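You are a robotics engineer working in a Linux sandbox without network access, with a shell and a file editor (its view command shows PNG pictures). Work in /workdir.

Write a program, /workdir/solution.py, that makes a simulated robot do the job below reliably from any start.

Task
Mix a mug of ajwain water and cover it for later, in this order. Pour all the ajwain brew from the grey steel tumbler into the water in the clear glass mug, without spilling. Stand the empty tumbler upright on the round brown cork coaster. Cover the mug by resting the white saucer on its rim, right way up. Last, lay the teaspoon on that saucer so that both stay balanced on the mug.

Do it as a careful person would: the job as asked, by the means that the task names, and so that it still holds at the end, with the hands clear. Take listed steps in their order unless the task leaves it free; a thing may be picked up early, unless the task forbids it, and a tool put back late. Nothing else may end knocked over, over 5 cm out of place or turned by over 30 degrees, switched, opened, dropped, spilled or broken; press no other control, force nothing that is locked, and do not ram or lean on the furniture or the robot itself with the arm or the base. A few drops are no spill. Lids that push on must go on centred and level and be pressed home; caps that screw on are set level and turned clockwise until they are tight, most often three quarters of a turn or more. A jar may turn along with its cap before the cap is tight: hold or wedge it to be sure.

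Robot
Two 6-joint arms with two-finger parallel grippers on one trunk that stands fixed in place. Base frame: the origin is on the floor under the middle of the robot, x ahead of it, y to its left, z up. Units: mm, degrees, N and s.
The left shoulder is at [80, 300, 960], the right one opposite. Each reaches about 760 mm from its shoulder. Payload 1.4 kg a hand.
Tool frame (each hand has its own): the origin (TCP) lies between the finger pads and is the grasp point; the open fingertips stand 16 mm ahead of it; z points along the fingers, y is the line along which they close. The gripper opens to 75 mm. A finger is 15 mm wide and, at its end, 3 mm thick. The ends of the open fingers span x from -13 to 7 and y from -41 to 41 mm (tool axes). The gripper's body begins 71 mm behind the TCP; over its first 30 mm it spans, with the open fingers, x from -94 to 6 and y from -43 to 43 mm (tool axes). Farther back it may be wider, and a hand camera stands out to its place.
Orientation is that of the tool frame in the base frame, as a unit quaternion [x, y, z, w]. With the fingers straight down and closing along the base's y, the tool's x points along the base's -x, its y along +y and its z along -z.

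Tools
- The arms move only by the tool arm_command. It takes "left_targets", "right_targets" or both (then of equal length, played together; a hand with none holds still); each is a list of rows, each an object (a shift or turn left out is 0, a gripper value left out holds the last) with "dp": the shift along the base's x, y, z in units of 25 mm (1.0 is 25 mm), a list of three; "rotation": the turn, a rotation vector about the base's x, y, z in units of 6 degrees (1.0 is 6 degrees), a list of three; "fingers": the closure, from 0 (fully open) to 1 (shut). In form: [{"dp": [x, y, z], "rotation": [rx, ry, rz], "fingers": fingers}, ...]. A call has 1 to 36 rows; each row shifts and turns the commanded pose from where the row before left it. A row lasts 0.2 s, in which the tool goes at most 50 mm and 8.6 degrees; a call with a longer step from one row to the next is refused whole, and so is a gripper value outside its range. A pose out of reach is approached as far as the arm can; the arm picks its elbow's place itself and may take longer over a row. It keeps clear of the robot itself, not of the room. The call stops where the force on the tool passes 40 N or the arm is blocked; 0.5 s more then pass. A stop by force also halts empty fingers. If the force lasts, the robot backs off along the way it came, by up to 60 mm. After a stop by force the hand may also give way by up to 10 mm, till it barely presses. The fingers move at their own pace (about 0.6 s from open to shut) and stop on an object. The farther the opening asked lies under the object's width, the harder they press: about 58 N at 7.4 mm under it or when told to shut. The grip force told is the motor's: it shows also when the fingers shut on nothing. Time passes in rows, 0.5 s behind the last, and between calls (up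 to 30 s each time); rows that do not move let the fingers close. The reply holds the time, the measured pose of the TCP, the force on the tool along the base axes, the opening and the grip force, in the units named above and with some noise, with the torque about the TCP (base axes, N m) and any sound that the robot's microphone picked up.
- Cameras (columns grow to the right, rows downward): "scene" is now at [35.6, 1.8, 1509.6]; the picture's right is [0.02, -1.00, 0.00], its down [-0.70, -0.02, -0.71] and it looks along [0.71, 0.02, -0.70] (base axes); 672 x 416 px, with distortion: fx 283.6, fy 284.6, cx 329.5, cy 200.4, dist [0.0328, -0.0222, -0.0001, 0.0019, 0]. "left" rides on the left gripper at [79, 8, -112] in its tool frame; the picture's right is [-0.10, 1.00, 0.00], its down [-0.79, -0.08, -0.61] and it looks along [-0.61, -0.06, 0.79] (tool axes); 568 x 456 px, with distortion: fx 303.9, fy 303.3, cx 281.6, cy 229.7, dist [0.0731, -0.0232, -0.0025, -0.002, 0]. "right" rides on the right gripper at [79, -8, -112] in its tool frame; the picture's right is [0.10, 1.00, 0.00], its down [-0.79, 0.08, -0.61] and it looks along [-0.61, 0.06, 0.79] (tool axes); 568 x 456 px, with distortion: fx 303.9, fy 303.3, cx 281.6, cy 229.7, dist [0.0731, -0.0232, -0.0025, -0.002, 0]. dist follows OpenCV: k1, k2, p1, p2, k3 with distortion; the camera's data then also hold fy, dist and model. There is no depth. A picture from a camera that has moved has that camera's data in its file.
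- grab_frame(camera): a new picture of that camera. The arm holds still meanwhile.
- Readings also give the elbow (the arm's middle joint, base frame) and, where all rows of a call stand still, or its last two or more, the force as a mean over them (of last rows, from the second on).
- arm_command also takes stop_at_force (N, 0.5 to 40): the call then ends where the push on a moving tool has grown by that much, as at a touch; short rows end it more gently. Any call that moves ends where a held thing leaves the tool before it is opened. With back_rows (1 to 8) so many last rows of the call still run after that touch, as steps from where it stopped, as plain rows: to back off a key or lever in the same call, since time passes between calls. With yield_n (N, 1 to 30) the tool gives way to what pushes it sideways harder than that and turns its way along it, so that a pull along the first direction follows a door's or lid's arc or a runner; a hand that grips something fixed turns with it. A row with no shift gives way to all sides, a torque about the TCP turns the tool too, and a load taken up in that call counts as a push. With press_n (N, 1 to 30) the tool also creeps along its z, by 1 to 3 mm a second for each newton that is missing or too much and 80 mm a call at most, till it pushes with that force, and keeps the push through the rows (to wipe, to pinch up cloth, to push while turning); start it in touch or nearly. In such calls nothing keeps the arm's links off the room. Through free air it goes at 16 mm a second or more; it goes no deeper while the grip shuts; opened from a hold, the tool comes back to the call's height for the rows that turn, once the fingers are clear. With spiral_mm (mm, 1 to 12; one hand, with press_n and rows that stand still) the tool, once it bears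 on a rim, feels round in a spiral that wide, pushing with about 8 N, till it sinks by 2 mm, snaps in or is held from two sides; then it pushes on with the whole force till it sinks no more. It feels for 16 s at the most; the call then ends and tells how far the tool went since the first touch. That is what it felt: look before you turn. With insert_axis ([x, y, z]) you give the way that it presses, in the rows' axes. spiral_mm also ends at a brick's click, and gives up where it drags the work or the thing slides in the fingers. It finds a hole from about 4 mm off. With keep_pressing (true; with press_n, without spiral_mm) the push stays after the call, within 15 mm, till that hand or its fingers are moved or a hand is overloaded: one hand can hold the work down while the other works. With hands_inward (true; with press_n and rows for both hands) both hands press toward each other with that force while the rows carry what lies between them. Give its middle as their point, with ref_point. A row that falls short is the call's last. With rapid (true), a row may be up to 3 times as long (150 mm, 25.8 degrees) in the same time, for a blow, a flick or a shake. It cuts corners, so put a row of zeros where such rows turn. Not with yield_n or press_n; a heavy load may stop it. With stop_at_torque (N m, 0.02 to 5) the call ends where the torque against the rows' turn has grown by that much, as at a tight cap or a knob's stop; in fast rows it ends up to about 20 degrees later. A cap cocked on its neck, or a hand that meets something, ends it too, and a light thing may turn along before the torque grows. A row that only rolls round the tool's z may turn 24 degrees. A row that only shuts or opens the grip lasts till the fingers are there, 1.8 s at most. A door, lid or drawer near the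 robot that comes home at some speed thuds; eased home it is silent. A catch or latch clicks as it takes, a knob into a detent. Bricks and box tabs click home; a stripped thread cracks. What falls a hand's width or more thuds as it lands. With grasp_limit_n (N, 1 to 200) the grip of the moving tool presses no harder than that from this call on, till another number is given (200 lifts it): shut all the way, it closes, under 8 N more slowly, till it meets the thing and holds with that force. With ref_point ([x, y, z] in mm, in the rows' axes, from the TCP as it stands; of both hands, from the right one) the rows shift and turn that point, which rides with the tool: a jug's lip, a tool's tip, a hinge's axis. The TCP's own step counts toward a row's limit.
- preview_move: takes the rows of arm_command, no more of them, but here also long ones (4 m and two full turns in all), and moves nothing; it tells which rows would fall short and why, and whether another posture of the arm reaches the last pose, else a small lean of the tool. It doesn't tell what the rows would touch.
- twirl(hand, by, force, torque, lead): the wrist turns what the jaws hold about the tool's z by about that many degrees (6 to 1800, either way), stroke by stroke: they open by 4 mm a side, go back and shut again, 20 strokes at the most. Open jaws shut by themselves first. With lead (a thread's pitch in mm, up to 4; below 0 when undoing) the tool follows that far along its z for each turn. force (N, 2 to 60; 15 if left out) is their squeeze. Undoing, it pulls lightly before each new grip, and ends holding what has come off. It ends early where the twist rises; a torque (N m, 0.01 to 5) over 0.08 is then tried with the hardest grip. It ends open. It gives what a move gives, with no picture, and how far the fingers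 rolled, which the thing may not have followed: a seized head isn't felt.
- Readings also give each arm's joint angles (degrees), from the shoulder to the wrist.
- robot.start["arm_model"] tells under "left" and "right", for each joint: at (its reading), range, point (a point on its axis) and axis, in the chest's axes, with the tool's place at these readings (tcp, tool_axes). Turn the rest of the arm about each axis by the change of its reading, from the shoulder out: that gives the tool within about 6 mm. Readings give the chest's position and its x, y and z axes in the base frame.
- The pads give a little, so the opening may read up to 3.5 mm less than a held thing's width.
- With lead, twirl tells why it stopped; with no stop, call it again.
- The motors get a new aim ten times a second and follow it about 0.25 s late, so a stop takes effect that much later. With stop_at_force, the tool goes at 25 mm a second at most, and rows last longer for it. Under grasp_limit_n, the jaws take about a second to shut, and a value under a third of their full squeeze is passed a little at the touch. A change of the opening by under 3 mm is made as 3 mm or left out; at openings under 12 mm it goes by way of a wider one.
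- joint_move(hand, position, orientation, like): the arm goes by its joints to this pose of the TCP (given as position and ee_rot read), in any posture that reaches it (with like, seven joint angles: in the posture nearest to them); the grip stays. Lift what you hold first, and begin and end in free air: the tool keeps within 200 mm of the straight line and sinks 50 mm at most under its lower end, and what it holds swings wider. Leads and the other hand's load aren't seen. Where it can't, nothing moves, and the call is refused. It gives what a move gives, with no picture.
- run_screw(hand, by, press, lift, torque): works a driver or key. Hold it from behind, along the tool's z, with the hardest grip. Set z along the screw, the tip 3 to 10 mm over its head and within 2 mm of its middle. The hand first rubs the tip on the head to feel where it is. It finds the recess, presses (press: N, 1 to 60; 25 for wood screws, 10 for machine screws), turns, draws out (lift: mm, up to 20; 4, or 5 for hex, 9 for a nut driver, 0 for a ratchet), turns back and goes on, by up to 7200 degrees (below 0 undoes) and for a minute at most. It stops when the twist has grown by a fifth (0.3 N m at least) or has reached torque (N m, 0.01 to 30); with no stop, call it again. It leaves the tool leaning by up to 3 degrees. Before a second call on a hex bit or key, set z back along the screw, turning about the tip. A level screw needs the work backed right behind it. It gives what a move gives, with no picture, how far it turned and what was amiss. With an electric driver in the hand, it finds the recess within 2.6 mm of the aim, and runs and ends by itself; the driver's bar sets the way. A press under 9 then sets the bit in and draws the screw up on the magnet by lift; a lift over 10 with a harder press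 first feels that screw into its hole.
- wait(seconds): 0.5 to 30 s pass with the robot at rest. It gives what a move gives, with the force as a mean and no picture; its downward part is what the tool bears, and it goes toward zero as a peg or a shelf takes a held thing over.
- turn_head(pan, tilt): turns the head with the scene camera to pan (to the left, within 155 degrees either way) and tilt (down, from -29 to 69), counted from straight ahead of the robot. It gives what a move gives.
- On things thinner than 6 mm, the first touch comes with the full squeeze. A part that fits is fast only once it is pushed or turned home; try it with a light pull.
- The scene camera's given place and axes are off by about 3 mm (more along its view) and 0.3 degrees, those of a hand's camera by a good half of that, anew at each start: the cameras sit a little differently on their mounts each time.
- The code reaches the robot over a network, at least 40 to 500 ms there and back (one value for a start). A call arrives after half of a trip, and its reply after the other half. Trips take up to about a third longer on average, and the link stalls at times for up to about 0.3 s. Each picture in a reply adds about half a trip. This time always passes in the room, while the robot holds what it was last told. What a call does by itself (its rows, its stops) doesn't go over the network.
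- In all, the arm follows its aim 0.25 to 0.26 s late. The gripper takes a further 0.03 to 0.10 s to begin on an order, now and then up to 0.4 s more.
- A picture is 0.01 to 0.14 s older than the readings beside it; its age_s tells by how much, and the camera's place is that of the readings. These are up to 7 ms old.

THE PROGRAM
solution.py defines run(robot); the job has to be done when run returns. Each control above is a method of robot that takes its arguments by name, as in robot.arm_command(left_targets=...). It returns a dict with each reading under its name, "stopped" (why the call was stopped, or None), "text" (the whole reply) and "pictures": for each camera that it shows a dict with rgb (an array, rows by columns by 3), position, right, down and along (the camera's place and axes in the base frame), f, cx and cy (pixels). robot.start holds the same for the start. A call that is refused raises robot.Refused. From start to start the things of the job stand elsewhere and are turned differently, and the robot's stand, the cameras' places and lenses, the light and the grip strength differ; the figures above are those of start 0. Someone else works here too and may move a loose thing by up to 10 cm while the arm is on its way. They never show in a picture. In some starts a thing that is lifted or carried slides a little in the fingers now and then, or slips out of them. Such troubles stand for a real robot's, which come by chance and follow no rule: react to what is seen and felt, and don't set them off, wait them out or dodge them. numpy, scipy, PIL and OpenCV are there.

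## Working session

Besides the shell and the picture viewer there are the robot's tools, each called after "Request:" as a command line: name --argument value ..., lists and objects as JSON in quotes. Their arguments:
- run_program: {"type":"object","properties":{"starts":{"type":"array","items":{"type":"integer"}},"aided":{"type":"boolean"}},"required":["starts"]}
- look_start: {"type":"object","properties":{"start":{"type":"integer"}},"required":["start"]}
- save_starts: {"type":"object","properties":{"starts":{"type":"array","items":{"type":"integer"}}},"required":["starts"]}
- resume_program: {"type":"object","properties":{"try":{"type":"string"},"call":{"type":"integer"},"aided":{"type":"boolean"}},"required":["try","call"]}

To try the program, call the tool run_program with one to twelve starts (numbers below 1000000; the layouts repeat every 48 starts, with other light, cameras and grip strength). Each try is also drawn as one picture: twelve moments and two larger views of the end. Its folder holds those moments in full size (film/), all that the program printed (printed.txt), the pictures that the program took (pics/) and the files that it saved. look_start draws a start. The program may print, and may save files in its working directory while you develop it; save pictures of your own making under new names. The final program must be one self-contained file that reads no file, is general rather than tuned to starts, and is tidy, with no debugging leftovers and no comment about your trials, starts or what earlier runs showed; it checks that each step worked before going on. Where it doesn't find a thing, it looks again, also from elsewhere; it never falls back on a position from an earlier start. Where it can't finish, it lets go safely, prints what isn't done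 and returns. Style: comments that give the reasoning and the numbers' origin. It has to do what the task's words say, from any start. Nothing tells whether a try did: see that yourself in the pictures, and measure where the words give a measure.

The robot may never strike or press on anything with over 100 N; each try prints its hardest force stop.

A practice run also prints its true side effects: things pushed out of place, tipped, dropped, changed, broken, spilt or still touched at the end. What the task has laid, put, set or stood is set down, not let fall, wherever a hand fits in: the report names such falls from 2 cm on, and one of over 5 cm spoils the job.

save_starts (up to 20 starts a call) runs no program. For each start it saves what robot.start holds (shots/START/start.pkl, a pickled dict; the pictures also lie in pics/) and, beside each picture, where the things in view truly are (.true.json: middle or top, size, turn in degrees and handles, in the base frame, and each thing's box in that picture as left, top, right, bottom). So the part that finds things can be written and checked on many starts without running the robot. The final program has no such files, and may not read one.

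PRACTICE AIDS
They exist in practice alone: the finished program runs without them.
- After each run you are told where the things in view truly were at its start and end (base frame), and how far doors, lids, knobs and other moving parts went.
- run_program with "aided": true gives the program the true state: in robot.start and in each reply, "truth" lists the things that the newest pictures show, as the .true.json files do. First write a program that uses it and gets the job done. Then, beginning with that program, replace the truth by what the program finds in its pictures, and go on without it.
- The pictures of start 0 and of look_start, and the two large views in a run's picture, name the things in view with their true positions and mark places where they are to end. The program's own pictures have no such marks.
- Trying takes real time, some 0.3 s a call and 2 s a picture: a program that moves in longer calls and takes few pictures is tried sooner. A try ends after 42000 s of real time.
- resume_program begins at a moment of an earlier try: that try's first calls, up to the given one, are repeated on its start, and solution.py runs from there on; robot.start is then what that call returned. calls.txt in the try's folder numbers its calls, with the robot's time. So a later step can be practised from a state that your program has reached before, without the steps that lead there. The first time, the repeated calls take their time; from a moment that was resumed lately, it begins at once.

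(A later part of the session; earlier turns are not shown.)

Request:
run_program --starts '[262,264,280,265,307,234,235,236,237,238]'

```text
start 262: the program ran to its end; ended at 539 s after 199 calls; force stops 0; side effects: something was spilt; picture: runs/043_start262/film.png
truly, at the start (base frame, mm): steel tumbler middle [471.0, 80.0, 957.0], turned -144.0 degrees; glass mug middle [758.0, -50.0, 955.0], turned 50.0 degrees; coaster middle [609.0, 133.0, 913.0], turned -137.0 degrees; saucer middle [690.0, -306.0, 920.0], turned -82.0 degrees; rim of the glass mug top [748.0, -61.0, 1000.0], turned -142.0 degrees; teaspoon middle [555.0, -112.0, 918.0], turned -82.0 degrees; kitchen scale tare button middle [678.0, 409.0, 929.0], slid to -0.0 (shut 0.0, open 2.0); right counter cupboard door middle [424.0, -309.0, 511.0], turned to 0.0 degrees (shut 0.0, open 108.0); top drawer middle [622.0, 590.0, 779.0], slid to 0.0 (shut 0.0, open 475.0); left counter cupboard door middle [424.0, 89.0, 511.0], turned to 0.0 degrees (shut 0.0, open 108.0)
truly, at the end (base frame, mm): steel tumbler middle [609.0, 134.0, 963.0], turned -154.0 degrees; glass mug middle [758.0, -50.0, 955.0], turned 50.0 degrees; coaster middle [609.0, 133.0, 913.0], turned -138.0 degrees; saucer middle [749.0, -60.0, 1008.0], turned -62.0 degrees; rim of the glass mug top [748.0, -61.0, 1000.0], turned -142.0 degrees; teaspoon middle [729.0, -65.0, 1020.0], turned 22.0 degrees
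truly, parts that move: kitchen scale tare button slides from 0 (shut) to 2 (open) mm: -0 at the start, -0 to -0 on the way, -0 at the end; right counter cupboard door turns from 0 (shut) to 108 (open) degrees: 0 at the start, 0 to 0 on the way, 0 at the end; top drawer slides from 0 (shut) to 475 (open) mm: 0 at the start, 0 to 0 on the way, 0 at the end; left counter cupboard door turns from 0 (shut) to 108 (open) degrees: 0 at the start, 0 to 0 on the way, 0 at the end; grinder dial turns from 0 (shut) to 144 (open) degrees: 0 at the start, 0 to 0 on the way, 0 at the end; kettle switch turns from 0 (shut) to 14 (open) degrees: 0 at the start, 0 to 0 on the way, 0 at the end; kettle lid turns from 0 (shut) to 82 (open) degrees: -0 at the start, -0 to -0 on the way, -0 at the end; narrow unit drawer slides from 0 (shut) to 475 (open) mm: 0 at the start, 0 to 0 on the way, 0 at the end
Done.

start 264: the program ran to its end; ended at 715 s after 265 calls; force stops 0; side effects: steel tumbler tipped; spilled 11 ml or g; something was spilt; picture: runs/043_start264/film.png
truly, at the start (base frame, mm): steel tumbler middle [642.0, 321.0, 957.0], turned 57.0 degrees; glass mug middle [743.0, -9.0, 955.0], turned 9.0 degrees; coaster middle [816.0, 230.0, 913.0], turned 78.0 degrees; saucer middle [641.0, -170.0, 920.0], turned -76.0 degrees; rim of the glass mug top [728.0, -11.0, 1000.0], turned 177.0 degrees; teaspoon middle [545.0, 53.0, 918.0], turned 76.0 degrees; left counter cupboard door middle [524.0, 239.0, 511.0], turned to 0.0 degrees (shut 0.0, open 108.0); right counter cupboard door middle [524.0, -159.0, 511.0], turned to 0.0 degrees (shut 0.0, open 108.0); narrow unit drawer middle [724.0, -560.0, 781.0], slid to 0.0 (shut 0.0, open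 475.0)
truly, at the end (base frame, mm): steel tumbler middle [584.0, 69.0, 943.0], turned -44.0 degrees; glass mug middle [743.0, -9.0, 955.0], turned 8.0 degrees; coaster middle [816.0, 230.0, 913.0], turned 78.0 degrees; saucer middle [641.0, -170.0, 920.0], turned -77.0 degrees; rim of the glass mug top [728.0, -11.0, 1000.0], turned 176.0 degrees; teaspoon middle [543.0, 54.0, 918.0], turned 76.0 degrees
truly, parts that move: left counter cupboard door turns from 0 (shut) to 108 (open) degrees: 0 at the start, 0 to 0 on the way, 0 at the end; right counter cupboard door turns from 0 (shut) to 108 (open) degrees: 0 at the start, 0 to 0 on the way, 0 at the end; narrow unit drawer slides from 0 (shut) to 475 (open) mm: 0 at the start, 0 to 0 on the way, 0 at the end; grinder dial turns from 0 (shut) to 144 (open) degrees: 0 at the start, 0 to 0 on the way, 0 at the end; kettle switch turns from 0 (shut) to 14 (open) degrees: 0 at the start, 0 to 0 on the way, 0 at the end; kitchen scale tare button slides from 0 (shut) to 2 (open) mm: -0 at the start, -0 to -0 on the way, -0 at the end; kettle lid turns from 0 (shut) to 82 (open) degrees: -0 at the start, -0 to -0 on the way, -0 at the end
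Trouble: neither arm can take the tumbler to its place.
Trouble: neither arm can take the tumbler to its place.
Trouble: neither arm can take the tumbler to its place.
Trouble: neither arm can take the tumbler to its place.
Trouble: neither arm can take the tumbler to its place.
Trouble: neither arm can take the tumbler to its place.
Trouble: neither arm can take the tumbler to its place.
Cannot go on: 7 attempts have failed. Not done, or not checked at the end: stand the tumbler on the coaster; cover the mug with the saucer; lay the teaspoon on the saucer.

start 280: the program ran to its end; ended at 603 s after 202 calls; force stops 0; side effects: none; picture: runs/043_start280/film.png
truly, at the start (base frame, mm): steel tumbler middle [460.0, 161.0, 957.0], turned 8.0 degrees; glass mug middle [592.0, 30.0, 955.0], turned 84.0 degrees; coaster middle [765.0, 27.0, 913.0], turned -138.0 degrees; saucer middle [644.0, -145.0, 920.0], turned -9.0 degrees; rim of the glass mug top [591.0, 15.0, 1000.0], turned -108.0 degrees; teaspoon middle [513.0, -48.0, 918.0], turned -95.0 degrees; right counter cupboard door middle [424.0, -259.0, 511.0], turned to 0.0 degrees (shut 0.0, open 108.0); kitchen scale tare button middle [678.0, 459.0, 929.0], slid to -0.0 (shut 0.0, open 2.0); left counter cupboard door middle [424.0, 139.0, 511.0], turned to 0.0 degrees (shut 0.0, open 108.0)
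truly, at the end (base frame, mm): steel tumbler middle [753.0, 34.0, 963.0], turned -6.0 degrees; glass mug middle [592.0, 30.0, 955.0], turned 84.0 degrees; coaster middle [765.0, 27.0, 913.0], turned -138.0 degrees; saucer middle [591.0, 17.0, 1008.0], turned 5.0 degrees; rim of the glass mug top [591.0, 15.0, 1000.0], turned -108.0 degrees; teaspoon middle [597.0, 15.0, 1022.0], turned 150.0 degrees
truly, parts that move: right counter cupboard door turns from 0 (shut) to 108 (open) degrees: 0 at the start, 0 to 0 on the way, 0 at the end; kitchen scale tare button slides from 0 (shut) to 2 (open) mm: -0 at the start, -0 to -0 on the way, -0 at the end; left counter cupboard door turns from 0 (shut) to 108 (open) degrees: 0 at the start, 0 to 0 on the way, 0 at the end; grinder dial turns from 0 (shut) to 144 (open) degrees: 0 at the start, 0 to 0 on the way, 0 at the end; kettle switch turns from 0 (shut) to 14 (open) degrees: 0 at the start, 0 to 0 on the way, 0 at the end; kettle lid turns from 0 (shut) to 82 (open) degrees: -0 at the start, -0 to -0 on the way, -0 at the end; top drawer slides from 0 (shut) to 475 (open) mm: 0 at the start, 0 to 0 on the way, 0 at the end; narrow unit drawer slides from 0 (shut) to 475 (open) mm: 0 at the start, 0 to 0 on the way, 0 at the end
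Done.

start 265: the program ran to its end; ended at 518 s after 194 calls; force stops 0; side effects: none; picture: runs/043_start265/film.png
truly, at the start (base frame, mm): steel tumbler middle [463.0, -36.0, 957.0], turned -70.0 degrees; glass mug middle [544.0, -175.0, 955.0], turned -77.0 degrees; coaster middle [812.0, -112.0, 913.0], turned 7.0 degrees; saucer middle [719.0, -361.0, 920.0], turned 50.0 degrees; rim of the glass mug top [541.0, -160.0, 1000.0], turned 91.0 degrees; teaspoon middle [419.0, -203.0, 918.0], turned 92.0 degrees; top drawer middle [622.0, 440.0, 779.0], slid to 0.0 (shut 0.0, open 475.0); right counter cupboard door middle [424.0, -459.0, 511.0], turned to 0.0 degrees (shut 0.0, open 108.0); second drawer middle [622.0, 440.0, 635.0], slid to 0.0 (shut 0.0, open 475.0)
truly, at the end (base frame, mm): steel tumbler middle [809.0, -113.0, 963.0], turned -108.0 degrees; glass mug middle [544.0, -175.0, 955.0], turned -77.0 degrees; coaster middle [812.0, -112.0, 913.0], turned 7.0 degrees; saucer middle [542.0, -160.0, 1008.0], turned 61.0 degrees; rim of the glass mug top [541.0, -160.0, 1000.0], turned 91.0 degrees; teaspoon middle [542.0, -159.0, 1022.0], turned -15.0 degrees
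truly, parts that move: top drawer slides from 0 (shut) to 475 (open) mm: 0 at the start, 0 to 0 on the way, 0 at the end; right counter cupboard door turns from 0 (shut) to 108 (open) degrees: 0 at the start, 0 to 0 on the way, 0 at the end; second drawer slides from 0 (shut) to 475 (open) mm: 0 at the start, 0 to 0 on the way, 0 at the end; grinder dial turns from 0 (shut) to 144 (open) degrees: 0 at the start, 0 to 0 on the way, 0 at the end; kettle switch turns from 0 (shut) to 14 (open) degrees: 0 at the start, 0 to 0 on the way, 0 at the end; kettle lid turns from 0 (shut) to 82 (open) degrees: -0 at the start, -0 to -0 on the way, -0 at the end; kitchen scale tare button slides from 0 (shut) to 2 (open) mm: -0 at the start, -0 to -0 on the way, -0 at the end; left counter cupboard door turns from 0 (shut) to 108 (open) degrees: 0 at the start, 0 to 0 on the way, 0 at the end
Done.

start 307: the program ran to its end; ended at 363 s after 151 calls; force stops 0; side effects: teaspoon was let fall 2 cm into its place; picture: runs/043_start307/film.png
truly, at the start (base frame, mm): steel tumbler middle [548.0, 288.0, 957.0], turned -180.0 degrees; glass mug middle [712.0, 0.0, 955.0], turned 46.0 degrees; coaster middle [695.0, 268.0, 913.0], turned 176.0 degrees; saucer middle [680.0, -207.0, 920.0], turned -31.0 degrees; rim of the glass mug top [702.0, -11.0, 1000.0], turned -146.0 degrees; teaspoon middle [466.0, -21.0, 918.0], turned -10.0 degrees; right counter cupboard door middle [424.0, -259.0, 511.0], turned to 0.0 degrees (shut 0.0, open 108.0); kitchen scale tare button middle [678.0, 459.0, 929.0], slid to -0.0 (shut 0.0, open 2.0); left counter cupboard door middle [424.0, 139.0, 511.0], turned to 0.0 degrees (shut 0.0, open 108.0)
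truly, at the end (base frame, mm): steel tumbler middle [697.0, 269.0, 963.0], turned 180.0 degrees; glass mug middle [714.0, -1.0, 955.0], turned 45.0 degrees; coaster middle [695.0, 268.0, 913.0], turned 176.0 degrees; saucer middle [708.0, -15.0, 1009.0], turned -15.0 degrees; rim of the glass mug top [703.0, -12.0, 1000.0], turned -147.0 degrees; teaspoon middle [680.0, 4.0, 1016.0], turned -23.0 degrees
truly, parts that move: right counter cupboard door turns from 0 (shut) to 108 (open) degrees: 0 at the start, 0 to 0 on the way, 0 at the end; kitchen scale tare button slides from 0 (shut) to 2 (open) mm: -0 at the start, -0 to -0 on the way, -0 at the end; left counter cupboard door turns from 0 (shut) to 108 (open) degrees: 0 at the start, 0 to 0 on the way, 0 at the end; grinder dial turns from 0 (shut) to 144 (open) degrees: 0 at the start, 0 to 0 on the way, 0 at the end; kettle switch turns from 0 (shut) to 14 (open) degrees: 0 at the start, 0 to 0 on the way, 0 at the end; kettle lid turns from 0 (shut) to 82 (open) degrees: -0 at the start, -0 to -0 on the way, -0 at the end; top drawer slides from 0 (shut) to 475 (open) mm: 0 at the start, 0 to 0 on the way, 0 at the end; timer dial turns from 0 (shut) to 355 (open) degrees: 0 at the start, 0 to 0 on the way, 0 at the end
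Done.

start 234: the program ran to its end; ended at 404 s after 155 calls; force stops 0; side effects: none; picture: runs/043_start234/film.png
truly, at the start (base frame, mm): steel tumbler middle [374.0, 169.0, 957.0], turned 132.0 degrees; glass mug middle [544.0, 19.0, 955.0], turned 57.0 degrees; coaster middle [649.0, 234.0, 913.0], turned 178.0 degrees; saucer middle [634.0, -218.0, 920.0], turned -2.0 degrees; rim of the glass mug top [536.0, 6.0, 1000.0], turned -135.0 degrees; teaspoon middle [400.0, 17.0, 918.0], turned 37.0 degrees; kitchen scale tare button middle [628.0, 459.0, 929.0], slid to -0.0 (shut 0.0, open 2.0)
truly, at the end (base frame, mm): steel tumbler middle [652.0, 236.0, 963.0], turned 149.0 degrees; glass mug middle [544.0, 19.0, 955.0], turned 57.0 degrees; coaster middle [649.0, 234.0, 913.0], turned 178.0 degrees; saucer middle [535.0, 6.0, 1008.0], turned 23.0 degrees; rim of the glass mug top [536.0, 6.0, 1000.0], turned -135.0 degrees; teaspoon middle [524.0, -3.0, 1021.0], turned 31.0 degrees
truly, parts that move: kitchen scale tare button slides from 0 (shut) to 2 (open) mm: -0 at the start, -0 to -0 on the way, -0 at the end; grinder dial turns from 0 (shut) to 144 (open) degrees: 0 at the start, 0 to 0 on the way, 0 at the end; kettle switch turns from 0 (shut) to 14 (open) degrees: 0 at the start, 0 to 0 on the way, 0 at the end; kettle lid turns from 0 (shut) to 82 (open) degrees: -0 at the start, -0 to -0 on the way, -0 at the end; left counter cupboard door turns from 0 (shut) to 108 (open) degrees: 0 at the start, 0 to 0 on the way, 0 at the end
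Done.

start 235: the program ran to its end; ended at 412 s after 148 calls; force stops 0; side effects: none; picture: runs/043_start235/film.png
truly, at the start (base frame, mm): steel tumbler middle [446.0, 204.0, 957.0], turned -174.0 degrees; glass mug middle [458.0, -32.0, 955.0], turned -102.0 degrees; coaster middle [595.0, 66.0, 913.0], turned 82.0 degrees; saucer middle [670.0, -218.0, 920.0], turned 45.0 degrees; rim of the glass mug top [461.0, -17.0, 1000.0], turned 66.0 degrees; teaspoon middle [405.0, -174.0, 918.0], turned -142.0 degrees; kitchen scale tare button middle [628.0, 409.0, 929.0], slid to -0.0 (shut 0.0, open 2.0)
truly, at the end (base frame, mm): steel tumbler middle [592.0, 66.0, 963.0], turned 164.0 degrees; glass mug middle [458.0, -32.0, 955.0], turned -102.0 degrees; coaster middle [595.0, 66.0, 913.0], turned 82.0 degrees; saucer middle [466.0, -15.0, 1008.0], turned 71.0 degrees; rim of the glass mug top [461.0, -17.0, 1000.0], turned 66.0 degrees; teaspoon middle [474.0, -9.0, 1022.0], turned -145.0 degrees; kitchen scale tare button middle [628.0, 409.0, 929.0], slid to -0.0 (shut 0.0, open 2.0)
truly, parts that move: kitchen scale tare button slides from 0 (shut) to 2 (open) mm: -0 at the start, -0 to -0 on the way, -0 at the end; grinder dial turns from 0 (shut) to 144 (open) degrees: 0 at the start, 0 to 0 on the way, 0 at the end; top drawer slides from 0 (shut) to 475 (open) mm: 0 at the start, 0 to 0 on the way, 0 at the end; kettle switch turns from 0 (shut) to 14 (open) degrees: 0 at the start, 0 to 0 on the way, 0 at the end; kettle lid turns from 0 (shut) to 82 (open) degrees: -0 at the start, -0 to -0 on the way, -0 at the end; right counter cupboard door turns from 0 (shut) to 108 (open) degrees: 0 at the start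, 0 to 0 on the way, 0 at the end
Done.

start 236: the program ran to its end; ended at 365 s after 147 calls; force stops 0; side effects: none; picture: runs/043_start236/film.png
truly, at the start (base frame, mm): steel tumbler middle [486.0, 188.0, 957.0], turned 160.0 degrees; glass mug middle [662.0, -143.0, 955.0], turned 15.0 degrees; coaster middle [634.0, 98.0, 913.0], turned 112.0 degrees; saucer middle [529.0, -319.0, 920.0], turned -150.0 degrees; rim of the glass mug top [648.0, -147.0, 1000.0], turned -177.0 degrees; teaspoon middle [468.0, -29.0, 918.0], turned 160.0 degrees; kitchen scale tare button middle [678.0, 409.0, 929.0], slid to -0.0 (shut 0.0, open 2.0); right counter cupboard door middle [424.0, -309.0, 511.0], turned to 0.0 degrees (shut 0.0, open 108.0); top drawer middle [622.0, 590.0, 779.0], slid to 0.0 (shut 0.0, open 475.0); left counter cupboard door middle [424.0, 89.0, 511.0], turned to 0.0 degrees (shut 0.0, open 108.0)
truly, at the end (base frame, mm): steel tumbler middle [637.0, 98.0, 963.0], turned 127.0 degrees; glass mug middle [663.0, -143.0, 955.0], turned 15.0 degrees; coaster middle [634.0, 98.0, 913.0], turned 112.0 degrees; saucer middle [650.0, -146.0, 1008.0], turned -134.0 degrees; rim of the glass mug top [648.0, -147.0, 1000.0], turned -177.0 degrees; teaspoon middle [645.0, -149.0, 1023.0], turned -165.0 degrees
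truly, parts that move: kitchen scale tare button slides from 0 (shut) to 2 (open) mm: -0 at the start, -0 to -0 on the way, -0 at the end; right counter cupboard door turns from 0 (shut) to 108 (open) degrees: 0 at the start, 0 to 0 on the way, 0 at the end; top drawer slides from 0 (shut) to 475 (open) mm: 0 at the start, 0 to 0 on the way, 0 at the end; left counter cupboard door turns from 0 (shut) to 108 (open) degrees: 0 at the start, 0 to 0 on the way, 0 at the end; grinder dial turns from 0 (shut) to 144 (open) degrees: 0 at the start, 0 to 0 on the way, 0 at the end; kettle switch turns from 0 (shut) to 14 (open) degrees: 0 at the start, 0 to 0 on the way, 0 at the end; kettle lid turns from 0 (shut) to 82 (open) degrees: -0 at the start, -0 to -0 on the way, -0 at the end
Done.

start 237: the program ran to its end; ended at 527 s after 212 calls; force stops 0; side effects: none; picture: runs/043_start237/film.png
truly, at the start (base frame, mm): steel tumbler middle [506.0, 202.0, 957.0], turned 17.0 degrees; glass mug middle [574.0, 66.0, 955.0], turned -172.0 degrees; coaster middle [774.0, 170.0, 913.0], turned -56.0 degrees; saucer middle [721.0, -110.0, 920.0], turned -149.0 degrees; rim of the glass mug top [589.0, 68.0, 1000.0], turned -4.0 degrees; teaspoon middle [463.0, -69.0, 918.0], turned 156.0 degrees; left counter cupboard door middle [424.0, 239.0, 511.0], turned to 0.0 degrees (shut 0.0, open 108.0); right counter cupboard door middle [424.0, -159.0, 511.0], turned to 0.0 degrees (shut 0.0, open 108.0); narrow unit drawer middle [624.0, -560.0, 781.0], slid to 0.0 (shut 0.0, open 475.0)
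truly, at the end (base frame, mm): steel tumbler middle [775.0, 170.0, 963.0], turned 6.0 degrees; glass mug middle [574.0, 66.0, 955.0], turned -172.0 degrees; coaster middle [774.0, 170.0, 913.0], turned -56.0 degrees; saucer middle [588.0, 68.0, 1008.0], turned -73.0 degrees; rim of the glass mug top [589.0, 68.0, 1000.0], turned -4.0 degrees; teaspoon middle [596.0, 66.0, 1022.0], turned 156.0 degrees
truly, parts that move: left counter cupboard door turns from 0 (shut) to 108 (open) degrees: 0 at the start, 0 to 0 on the way, 0 at the end; right counter cupboard door turns from 0 (shut) to 108 (open) degrees: 0 at the start, 0 to 0 on the way, 0 at the end; narrow unit drawer slides from 0 (shut) to 475 (open) mm: 0 at the start, 0 to 0 on the way, 0 at the end; kitchen scale tare button slides from 0 (shut) to 2 (open) mm: -0 at the start, -0 to -0 on the way, -0 at the end; grinder dial turns from 0 (shut) to 144 (open) degrees: 0 at the start, 0 to 0 on the way, 0 at the end; kettle switch turns from 0 (shut) to 14 (open) degrees: 0 at the start, 0 to 0 on the way, 0 at the end; kettle lid turns from 0 (shut) to 82 (open) degrees: -0 at the start, -0 to -0 on the way, -0 at the end; induction plate heat dial turns from 210 (shut) to 0 (open) degrees: 210 at the start, 210 to 210 on the way, 210 at the end
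Trouble: the saucer slipped out of the fingers.
Trouble: the saucer does not sit well on the mug.
Done.

start 238: the program ran to its end; ended at 1144 s after 412 calls; force stops 0; side effects: glass mug tipped; spilled 222 ml or g; glass mug was pushed out of place; something was spilt; picture: runs/043_start238/film.png
truly, at the start (base frame, mm): steel tumbler middle [536.0, 89.0, 957.0], turned -52.0 degrees; glass mug middle [546.0, -144.0, 955.0], turned -67.0 degrees; coaster middle [724.0, -84.0, 913.0], turned 22.0 degrees; saucer middle [645.0, -369.0, 920.0], turned -135.0 degrees; rim of the glass mug top [540.0, -130.0, 1000.0], turned 101.0 degrees; teaspoon middle [389.0, -193.0, 918.0], turned -31.0 degrees; kitchen scale tare button middle [628.0, 309.0, 929.0], slid to -0.0 (shut 0.0, open 2.0); top drawer middle [572.0, 490.0, 779.0], slid to 0.0 (shut 0.0, open 475.0); kitchen scale middle [710.0, 370.0, 919.0], turned -86.0 degrees
truly, at the end (base frame, mm): steel tumbler middle [722.0, -84.0, 963.0], turned -48.0 degrees; glass mug middle [574.0, -86.0, 962.0], turned -169.0 degrees; coaster middle [724.0, -84.0, 913.0], turned 22.0 degrees; saucer middle [446.0, 120.0, 920.0], turned -52.0 degrees; rim of the glass mug top [573.0, -41.0, 948.0], turned 8.0 degrees; teaspoon middle [389.0, -217.0, 918.0], turned 104.0 degrees; top drawer middle [572.0, 490.0, 779.0], slid to 0.0 (shut 0.0, open 475.0)
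truly, parts that move: kitchen scale tare button slides from 0 (shut) to 2 (open) mm: -0 at the start, -0 to -0 on the way, -0 at the end; top drawer slides from 0 (shut) to 475 (open) mm: 0 at the start, 0 to 0 on the way, 0 at the end; grinder dial turns from 0 (shut) to 144 (open) degrees: 0 at the start, 0 to 0 on the way, 0 at the end; kettle switch turns from 0 (shut) to 14 (open) degrees: 0 at the start, 0 to 0 on the way, 0 at the end; kettle lid turns from 0 (shut) to 82 (open) degrees: -0 at the start, -0 to -0 on the way, -0 at the end; left counter cupboard door turns from 0 (shut) to 108 (open) degrees: 0 at the start, 0 to 0 on the way, 0 at the end
Trouble: the saucer is no longer on the mug.
Trouble: cannot find the mug.
Trouble: cannot find the mug.
Trouble: cannot find the mug.
Trouble: cannot find the mug.
Trouble: cannot find the mug.
Trouble: cannot find the mug.
Cannot go on: 7 attempts have failed. Not done, or not checked at the end: stand the tumbler on the coaster; cover the mug with the saucer; lay the teaspoon on the saucer.
```

```bash
cd /workdir; cut -c1-170 runs/043_start238/dev.txt | head -190
```

```text
     #5 scene  find-sau!  find-coa!  find-tum!  find-mug!  find-tea!
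     #8 left  sau+
     #10 left  sau+ coa+ tum+ mug+0.69
     #12 left  sau+ coa+ mug+
     #14 left  sau+ coa+ tum+ mug+
     #16 scene sau+ coa+ tum+ mug+ tea+
     #18 right coa+
     #20 right tum+
     #22 right sau+ coa+
     #24 right coa+ tum+0.74 mug-
     #25 scene coa+ tum+ mug+ tea+
     #27 scene sau+ coa+ tum+ mug+ tea+
     #29 scene sau+ coa+ tum+ mug+ tea+
fetch tumbler 52.814816020153415 8.388067638228586 False
PICK tumbler right 0
     #33 scene tum+
     #34 right tum+
     #36 scene sau+ coa+  find-tum?
     #37 right tum+
 110 #39 line    r err [ 1.2 -0.3  2.8  0.3 -0.1  0.1] w 75.0 | est [531.   89.2 956.3] 0 | 
 112 #41 settle  r err [-0.3 -0.2 -0.6 -0.1  0.1 -0.4] w 75.0 | est [531.   89.2 956.3] 0 | 
 114 #42 jaws0   r  w 65.1 | est [531.   89.2 956.3] 0 | 
 117 #43 line    r err [ 0.8  0.5 -1.2 -0.2  0.  -0.2] w 65.1 | est [530.5  88.3 981.9] 1 | 
     #44 grip  tum w65.1 [-3. -0. -2.  0. -0. -0.] d8 h29 p28 lean 0
fetch tumbler 7.382953054523844 0 False
     #46 grip  tum w65.1 [-0.  0. -0.  0.  0. -0.] d8 h29 p28 lean 0
     #47 scene sau+ coa+ mug+
     #48 right coa+ tum+ mug- find-mug? d[-2.6 -0.1 -2.5  0.1 -0.2 -0.1]
 125 #49 line    r err [-0.9 -0.1 -0.5 -0.4  0.1 -0.1] w 65.1 | est [378.9 -66.9 994. ] 0 | 
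water -0.02 -0.16
     #52 right tum+ mug+ d[-1.4 -0.  -0.7  0.  -0.3 -0. ]
     #53 grip  tum w65.1 [ 0.  0.  0. -0.  0.  0.] d7 h31 p28 lean 45
     #55 grip  tum w65.0 [-0. -0. -0.  0.  0. -0.] d7 h31 p28 lean 60
     #57 grip  tum w65.0 [ 0. -0.  0.  0.  0. -0.] d7 h31 p28 lean 83
     #59 grip  tum w65.0 [ 0. -0.  0. -0. -0.  0.] d7 h31 p28 lean 106
     #65 grip  tum w64.9 [ 0.  0. -0. -0.  0. -0.] d8 h31 p28 lean 0
water -0.02 -0.33
fetch tumbler 53.142963865938945 0 False
fetch tumbler 53.142963865938945 47.94867650181139 False
     #69 grip  tum w64.7 [-1. -1. -0.  0.  1.  0.] d7 h30 p27 lean 1
     #70 scene coa+ mug+ tea+
     #71 right coa+ tum+ d[-2.1 -0.7 -1.   0.1  0.9  0.3]
 214 #72 line    r err [-0.9 -0.5 -3.5 -0.2  0.3 -0.3] w 64.7 | est [ 677.1 -120.5  986.8] 0 | 
SET tumbler [717.9 -83.7 915.9] lean 0 pitch 27
 218 #73 line    r err [ 0.7  0.1 -1.5 -0.1  0.3 -0.1] w 64.7 | est [718.5 -83.7 974.4] 1 | 
 218 #73 settle  r err [ 0.7  0.1 -1.5 -0.1  0.3 -0.1] w 64.7 | est [718.5 -83.7 974.4] 1 | 
 223 #77 jaws75  r  w 74.8 | est [721.  -82.  962.4] 0 | 
 226 #78 line    r err [-1.5 -0.1 -5.9 -0.4  0.6 -0.1] w 74.8 | est [721.  -82.  962.4] 0 | 
 229 #79 line    r err [-4.  -1.1 -8.3 -0.4  1.5  0.1] w 74.8 | est [721.  -82.  962.4] 0 | 
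     #82 scene sau+ coa+ tum+ mug+ tea+
     #83 scene sau+ coa+ tum+ mug+ tea+
fetch saucer 1.5267783031884221 0.3267312878250138 False
PICK saucer right 0
     #86 scene coa+ tum+ mug+ tea+  find-sau?
     #87 right sau+ coa+
     #90 scene sau+ coa+ tum+ mug+ tea+
     #91 right sau+
 264 #92 line    r err [ 3.3 -0.6  4.5  0.  -1.  -0.1] w 21.4 | est [ 640.8 -370.5  920. ] 0 | 
 265 #93 settle  r err [ 0.4  0.7 -0.6 -0.1 -0.2 -0.1] w 21.4 | est [ 640.8 -370.5  920. ] 0 | 
 267 #94 jaws0   r  w 1.6 | est [ 640.8 -370.5  920. ] 0 | 
 269 #95 line    r err [-2.9  1.3 -8.   0.4  2.1  0.1] w 1.4 | est [ 639.7 -369.4  943.8] 1 | 
     #96 grip  sau w1.4 [ 1.  1. -1.  6.  1.  0.]  lean 6
fetch saucer 0.8236859211360014 0 False
     #98 grip  sau w1.4 [-1. -1. -0.  0. -1.  0.]  lean 1
     #99 scene sau+ coa+ tum+ mug+
     #100 right sau+ mug+ d[-0.3  0.7  2.4  5.9  0.4  0.5]
 279 #101 line    r err [-0.7  2.4 -1.5  0.1  0.2  0.3] w 1.4 | est [ 526.  -131.6 1032.7] 0 | 
SET saucer [ 536.3 -131.1  999.4] lean 0 pitch 22
 281 #102 line    r err [-1.   0.3 -3.7 -0.3  0.6  0.2] w 1.4 | est [ 533.3 -131.  1020.2] 1 | 
 282 #103 settle  r err [-0.1  0.7 -1.4 -0.2  0.1  0.2] w 1.4 | est [ 534.3 -130.7 1023.2] 2 | 
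 288 #107 jaws22  r  w 22.4 | est [ 538.3 -130.9 1009.4] 0 | 
 291 #108 line    r err [-0.7 -1.3 -1.7 -0.2  0.2  0. ] w 22.4 | est [ 538.3 -130.9 1009.4] 0 | 
     #110 scene sau+ coa+ tum+ mug+ tea+
     #111 scene sau+ coa+ tum+ mug+ tea+
fetch teaspoon 9.171541044700346 6.482323302403912 False
PICK teaspoon right 12
     #114 scene sau+ coa+ tum+ mug+ tea+
     #115 right mug+ tea+
     #117 scene sau+ coa+ tum+ mug+  find-tea?
     #118 right mug+ tea- find-tea?
     #120 left  sau+ mug+  find-tea?
     #122 left  sau+ mug+ tea+0.58
     #126 scene sau+ coa+ tum+ mug+  find-tea?
     #127 right coa+ mug+ tea- find-tea=[8.3 0.8]
 383 #135 settle  r err [114.2  50.6 -17.   15.  -25.3  21.4] w 30.4 | est [ 468.8 -240.2  917. ] 0 yaw -28 | 
 385 #136 line    r err [ 98.5  37.7  16.7  13.3 -22.5  22.4] w 30.4 | est [ 468.8 -240.2  917. ] 0 yaw -28 | 
 393 #137 line    r err [ 54.1  38.5  -2.7  11.2 -18.9  28.7] w 29.6 | est [ 468.8 -240.2  917. ] 0 yaw -28 | 
 395 #138 line    r err [ 53.6  38.3 -32.4  11.2 -19.6  28.8] w 29.5 | est [ 468.8 -240.2  917. ] 0 yaw -28 | 
     #141 scene sau- find-sau=[ 22.2 169.7] coa+ tum+ mug- find-mug? tea- find-tea=[-12.6 -41.8]
RAKE [ 460.5 -240.9] 136 -> [ 476.6 -244.1] -31 edge 331
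Trouble: the saucer is no longer on the mug.
fetch teaspoon 91.30360398275386 13.562832327035755 False
PICK teaspoon left 0
     #145 scene tum+  find-tea?
     #146 left  mug- tea+
fetch teaspoon 104.41361172326489 13.562832327035755 False
PICK teaspoon right 13
     #151 scene sau+ coa+ tum+ mug- find-mug? tea+
     #152 right sau+ mug- tea+
     #154 scene sau+ coa+ tum+ mug- find-mug?  find-tea?
     #155 right mug- tea+
 503 #157 line    r err [-0.4  0.   0.5  0.1 -0.2 -0.2] w 30.4 | est [ 472.8 -242.5  917. ] 0 yaw -31 | 
 503 #157 settle  r err [-0.4  0.   0.5  0.1 -0.2 -0.2] w 30.4 | est [ 472.8 -242.5  917. ] 0 yaw -31 | 
 504 #158 line    r err [-0.1 -0.5  3.1 -0.3 -0.2  0.2] w 30.2 | est [ 472.8 -242.5  917. ] 0 yaw -31 | 
 506 #159 jaws0   r  w 4.7 | est [ 472.8 -242.5  917. ] 0 yaw -31 | 
 509 #160 line    r err [ 0.4  1.1 -1.4  0.2  0.5  0.2] w 4.7 | est [ 475.1 -241.9  945.3] 0 yaw -30 | 
fetch teaspoon 53.97563314079848 0 False
fetch teaspoon 53.97563314079848 14.20668364272918 False
 532 #165 line    r err [ 0.4  0.5  0.1 -0.2  0.2  0.1] w 4.7 | est [ 381.3 -209.6  942. ] 0 yaw 105 | 
SET teaspoon [ 380.9 -210.   910. ] lean 0 pitch 50
 534 #166 line    r err [-0.4 -0.5 -2.4 -0.1  0.   0.1] w 4.7 | est [ 381.9 -210.7  927.1] 2 yaw 105 | 
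 534 #166 settle  r err [-0.4 -0.5 -2.4 -0.1  0.   0.1] w 4.7 | est [ 381.9 -210.7  927.1] 2 yaw 105 | 
 540 #170 jaws30  r  w 29.6 | est [ 381.1 -208.7  917. ] 0 yaw 105 | 
 543 #171 line    r err [-0.9 -0.9  1.3 -0.2  0.4 -0.1] w 29.6 | est [ 381.1 -208.7  917. ] 0 yaw 105 | 
     #174 scene sau+ coa+ tum+ mug- find-mug? tea+
fetch saucer 0.5758892734698506 0.3202471296244056 False
PICK saucer left 1
     #177 scene sau+ coa+ tum+ mug- find-mug? tea+
     #178 left  sau+ coa+ tum+ mug-
     #181 scene sau+ coa+ tum+ mug- find-mug? tea+
     #182 left  sau+ coa+ tum+
 577 #184 line    l err [ 2.  -1.9 -0.7  0.1 -0.2  0.2] w 21.6 | est [557.5  38.3 921. ] 0 | 
 579 #186 settle  l err [-0.  -0.2 -0.3  0.   0.2  0.3] w 21.6 | est [557.5  38.3 921. ] 0 | 
 581 #187 jaws0   l  w 1.6 | est [557.5  38.3 921. ] 0 | 
 583 #188 line    l err [-0.2  0.5 -4.7  0.2  1.  -0. ] w 1.6 | est [558.7  36.8 951.6] 0 | 
     #189 grip  sau w1.6 [-1. -1. -2. -7.  0. -1.]  lean 7
fetch saucer 0.34851813407591126 0 False
     #191 grip  sau w1.6 [-0.  1. -2. -0. -0. -0.]  lean 1
     #192 scene sau+ tum+ mug- find-mug? tea+
     #193 left  sau+ coa- tum+0.66 mug- find-mug? d[-1.2 -1.7 -2.2 -6.9 -0.4 -1.1]
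     #195 right sau- coa+ tum+ mug- find-mug?
     #197 right sau+ coa+ tum-  find-mug?
     #201 scene sau+ coa+ tum+ mug- find-mug? tea+
     #203 scene sau+ coa+ tum+ mug- find-mug? tea+
     #205 scene sau+ coa+ tum+ mug- find-mug? tea+
     #207 scene coa+ tum+ mug- find-mug? tea+
     #209 scene sau+ coa+ tum+ mug- find-mug? tea+
     #212 right mug- find-mug? tea+
     #214 right tum- mug- find-mug?
     #216 right coa+ tum+ mug- find-mug?
     #218 right mug- find-mug?
     #220 right  find-mug?
     #222 right  find-mug?
Trouble: cannot find the mug.
fetch saucer 0.3848463997279737 0 False
     #226 grip  sau w1.6 [-0. -0. -1.  0. -0.  0.]  lean 1
     #227 scene sau+ tum+ mug- find-mug? tea+
     #228 left  sau+ coa- tum+0.71 mug- find-mug? d[-1.3 -2.  -2.5 -6.8 -0.7 -1.1]
     #230 right sau- coa+ tum+ mug- find-mug?
     #232 right sau+ coa+ tum-  find-mug?
     #236 scene sau+ coa+ tum+ mug- find-mug? tea+
     #238 scene sau+ coa+ tum+ mug- find-mug? tea+
     #240 scene sau+ coa+ tum+ mug- find-mug? tea+
     #242 scene coa+ tum+ mug- find-mug? tea+
     #244 scene sau+ coa+ tum+ mug- find-mug? tea+
     #247 right mug- find-mug? tea+
     #249 right tum- mug- find-mug?
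     #251 right coa+ tum+ mug- find-mug?
     #253 right mug- find-mug?
     #255 right coa-  find-mug?
     #257 right  find-mug?
Trouble: cannot find the mug.
fetch saucer 0.39528944322314463 0 False
     #261 grip  sau w1.6 [ 0. -0. -1.  0.  0.  0.]  lean 0
     #262 scene sau+ tum+ mug- find-mug? tea+
     #263 left  sau+ coa- tum+0.66 mug- find-mug? d[-0.9 -2.  -3.4 -6.9 -0.6 -1. ]
     #265 right sau- tum+ mug- find-mug?
     #267 right sau+ coa+ tum-  find-mug?
     #271 scene sau+ coa+ tum+ mug- find-mug? tea+
     #273 scene sau+ coa+ tum+ mug- find-mug? tea+
     #275 scene sau+ coa+ tum+ mug- find-mug? tea+
     #277 scene coa+ tum+ mug- find-mug? tea+
     #279 scene sau+ coa+ tum+ mug- find-mug? tea+
     #282 right tea+  find-mug?
     #284 right tum+0.67 mug- find-mug?
     #286 right coa+ tum+ mug- find-mug?
     #288 right mug- find-mug?
     #290 right coa+0.68  find-mug?
     #292 right  find-mug?
Trouble: cannot find the mug.
fetch saucer 0.4112492721581717 0 False
     #296 grip  sau w1.6 [ 0.  1. -1.  0.  0. -0.]  lean 1
     #297 scene sau+ tum+ mug- find-mug? tea+
     #298 left  sau+ coa- mug- find-mug? d[-1.  -1.8 -2.8 -7.  -0.6 -1.1]
     #300 right sau+ coa+ tum+ mug- find-mug?
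     #302 right sau+ coa+ tum-  find-mug?
     #306 scene sau+ coa+ tum+ mug- find-mug? tea+
     #308 scene sau+ coa+ tum+ mug- find-mug? tea+
     #310 scene sau+ coa+ tum+ mug- find-mug? tea+
     #312 scene coa+ tum+ mug- find-mug? tea+
```

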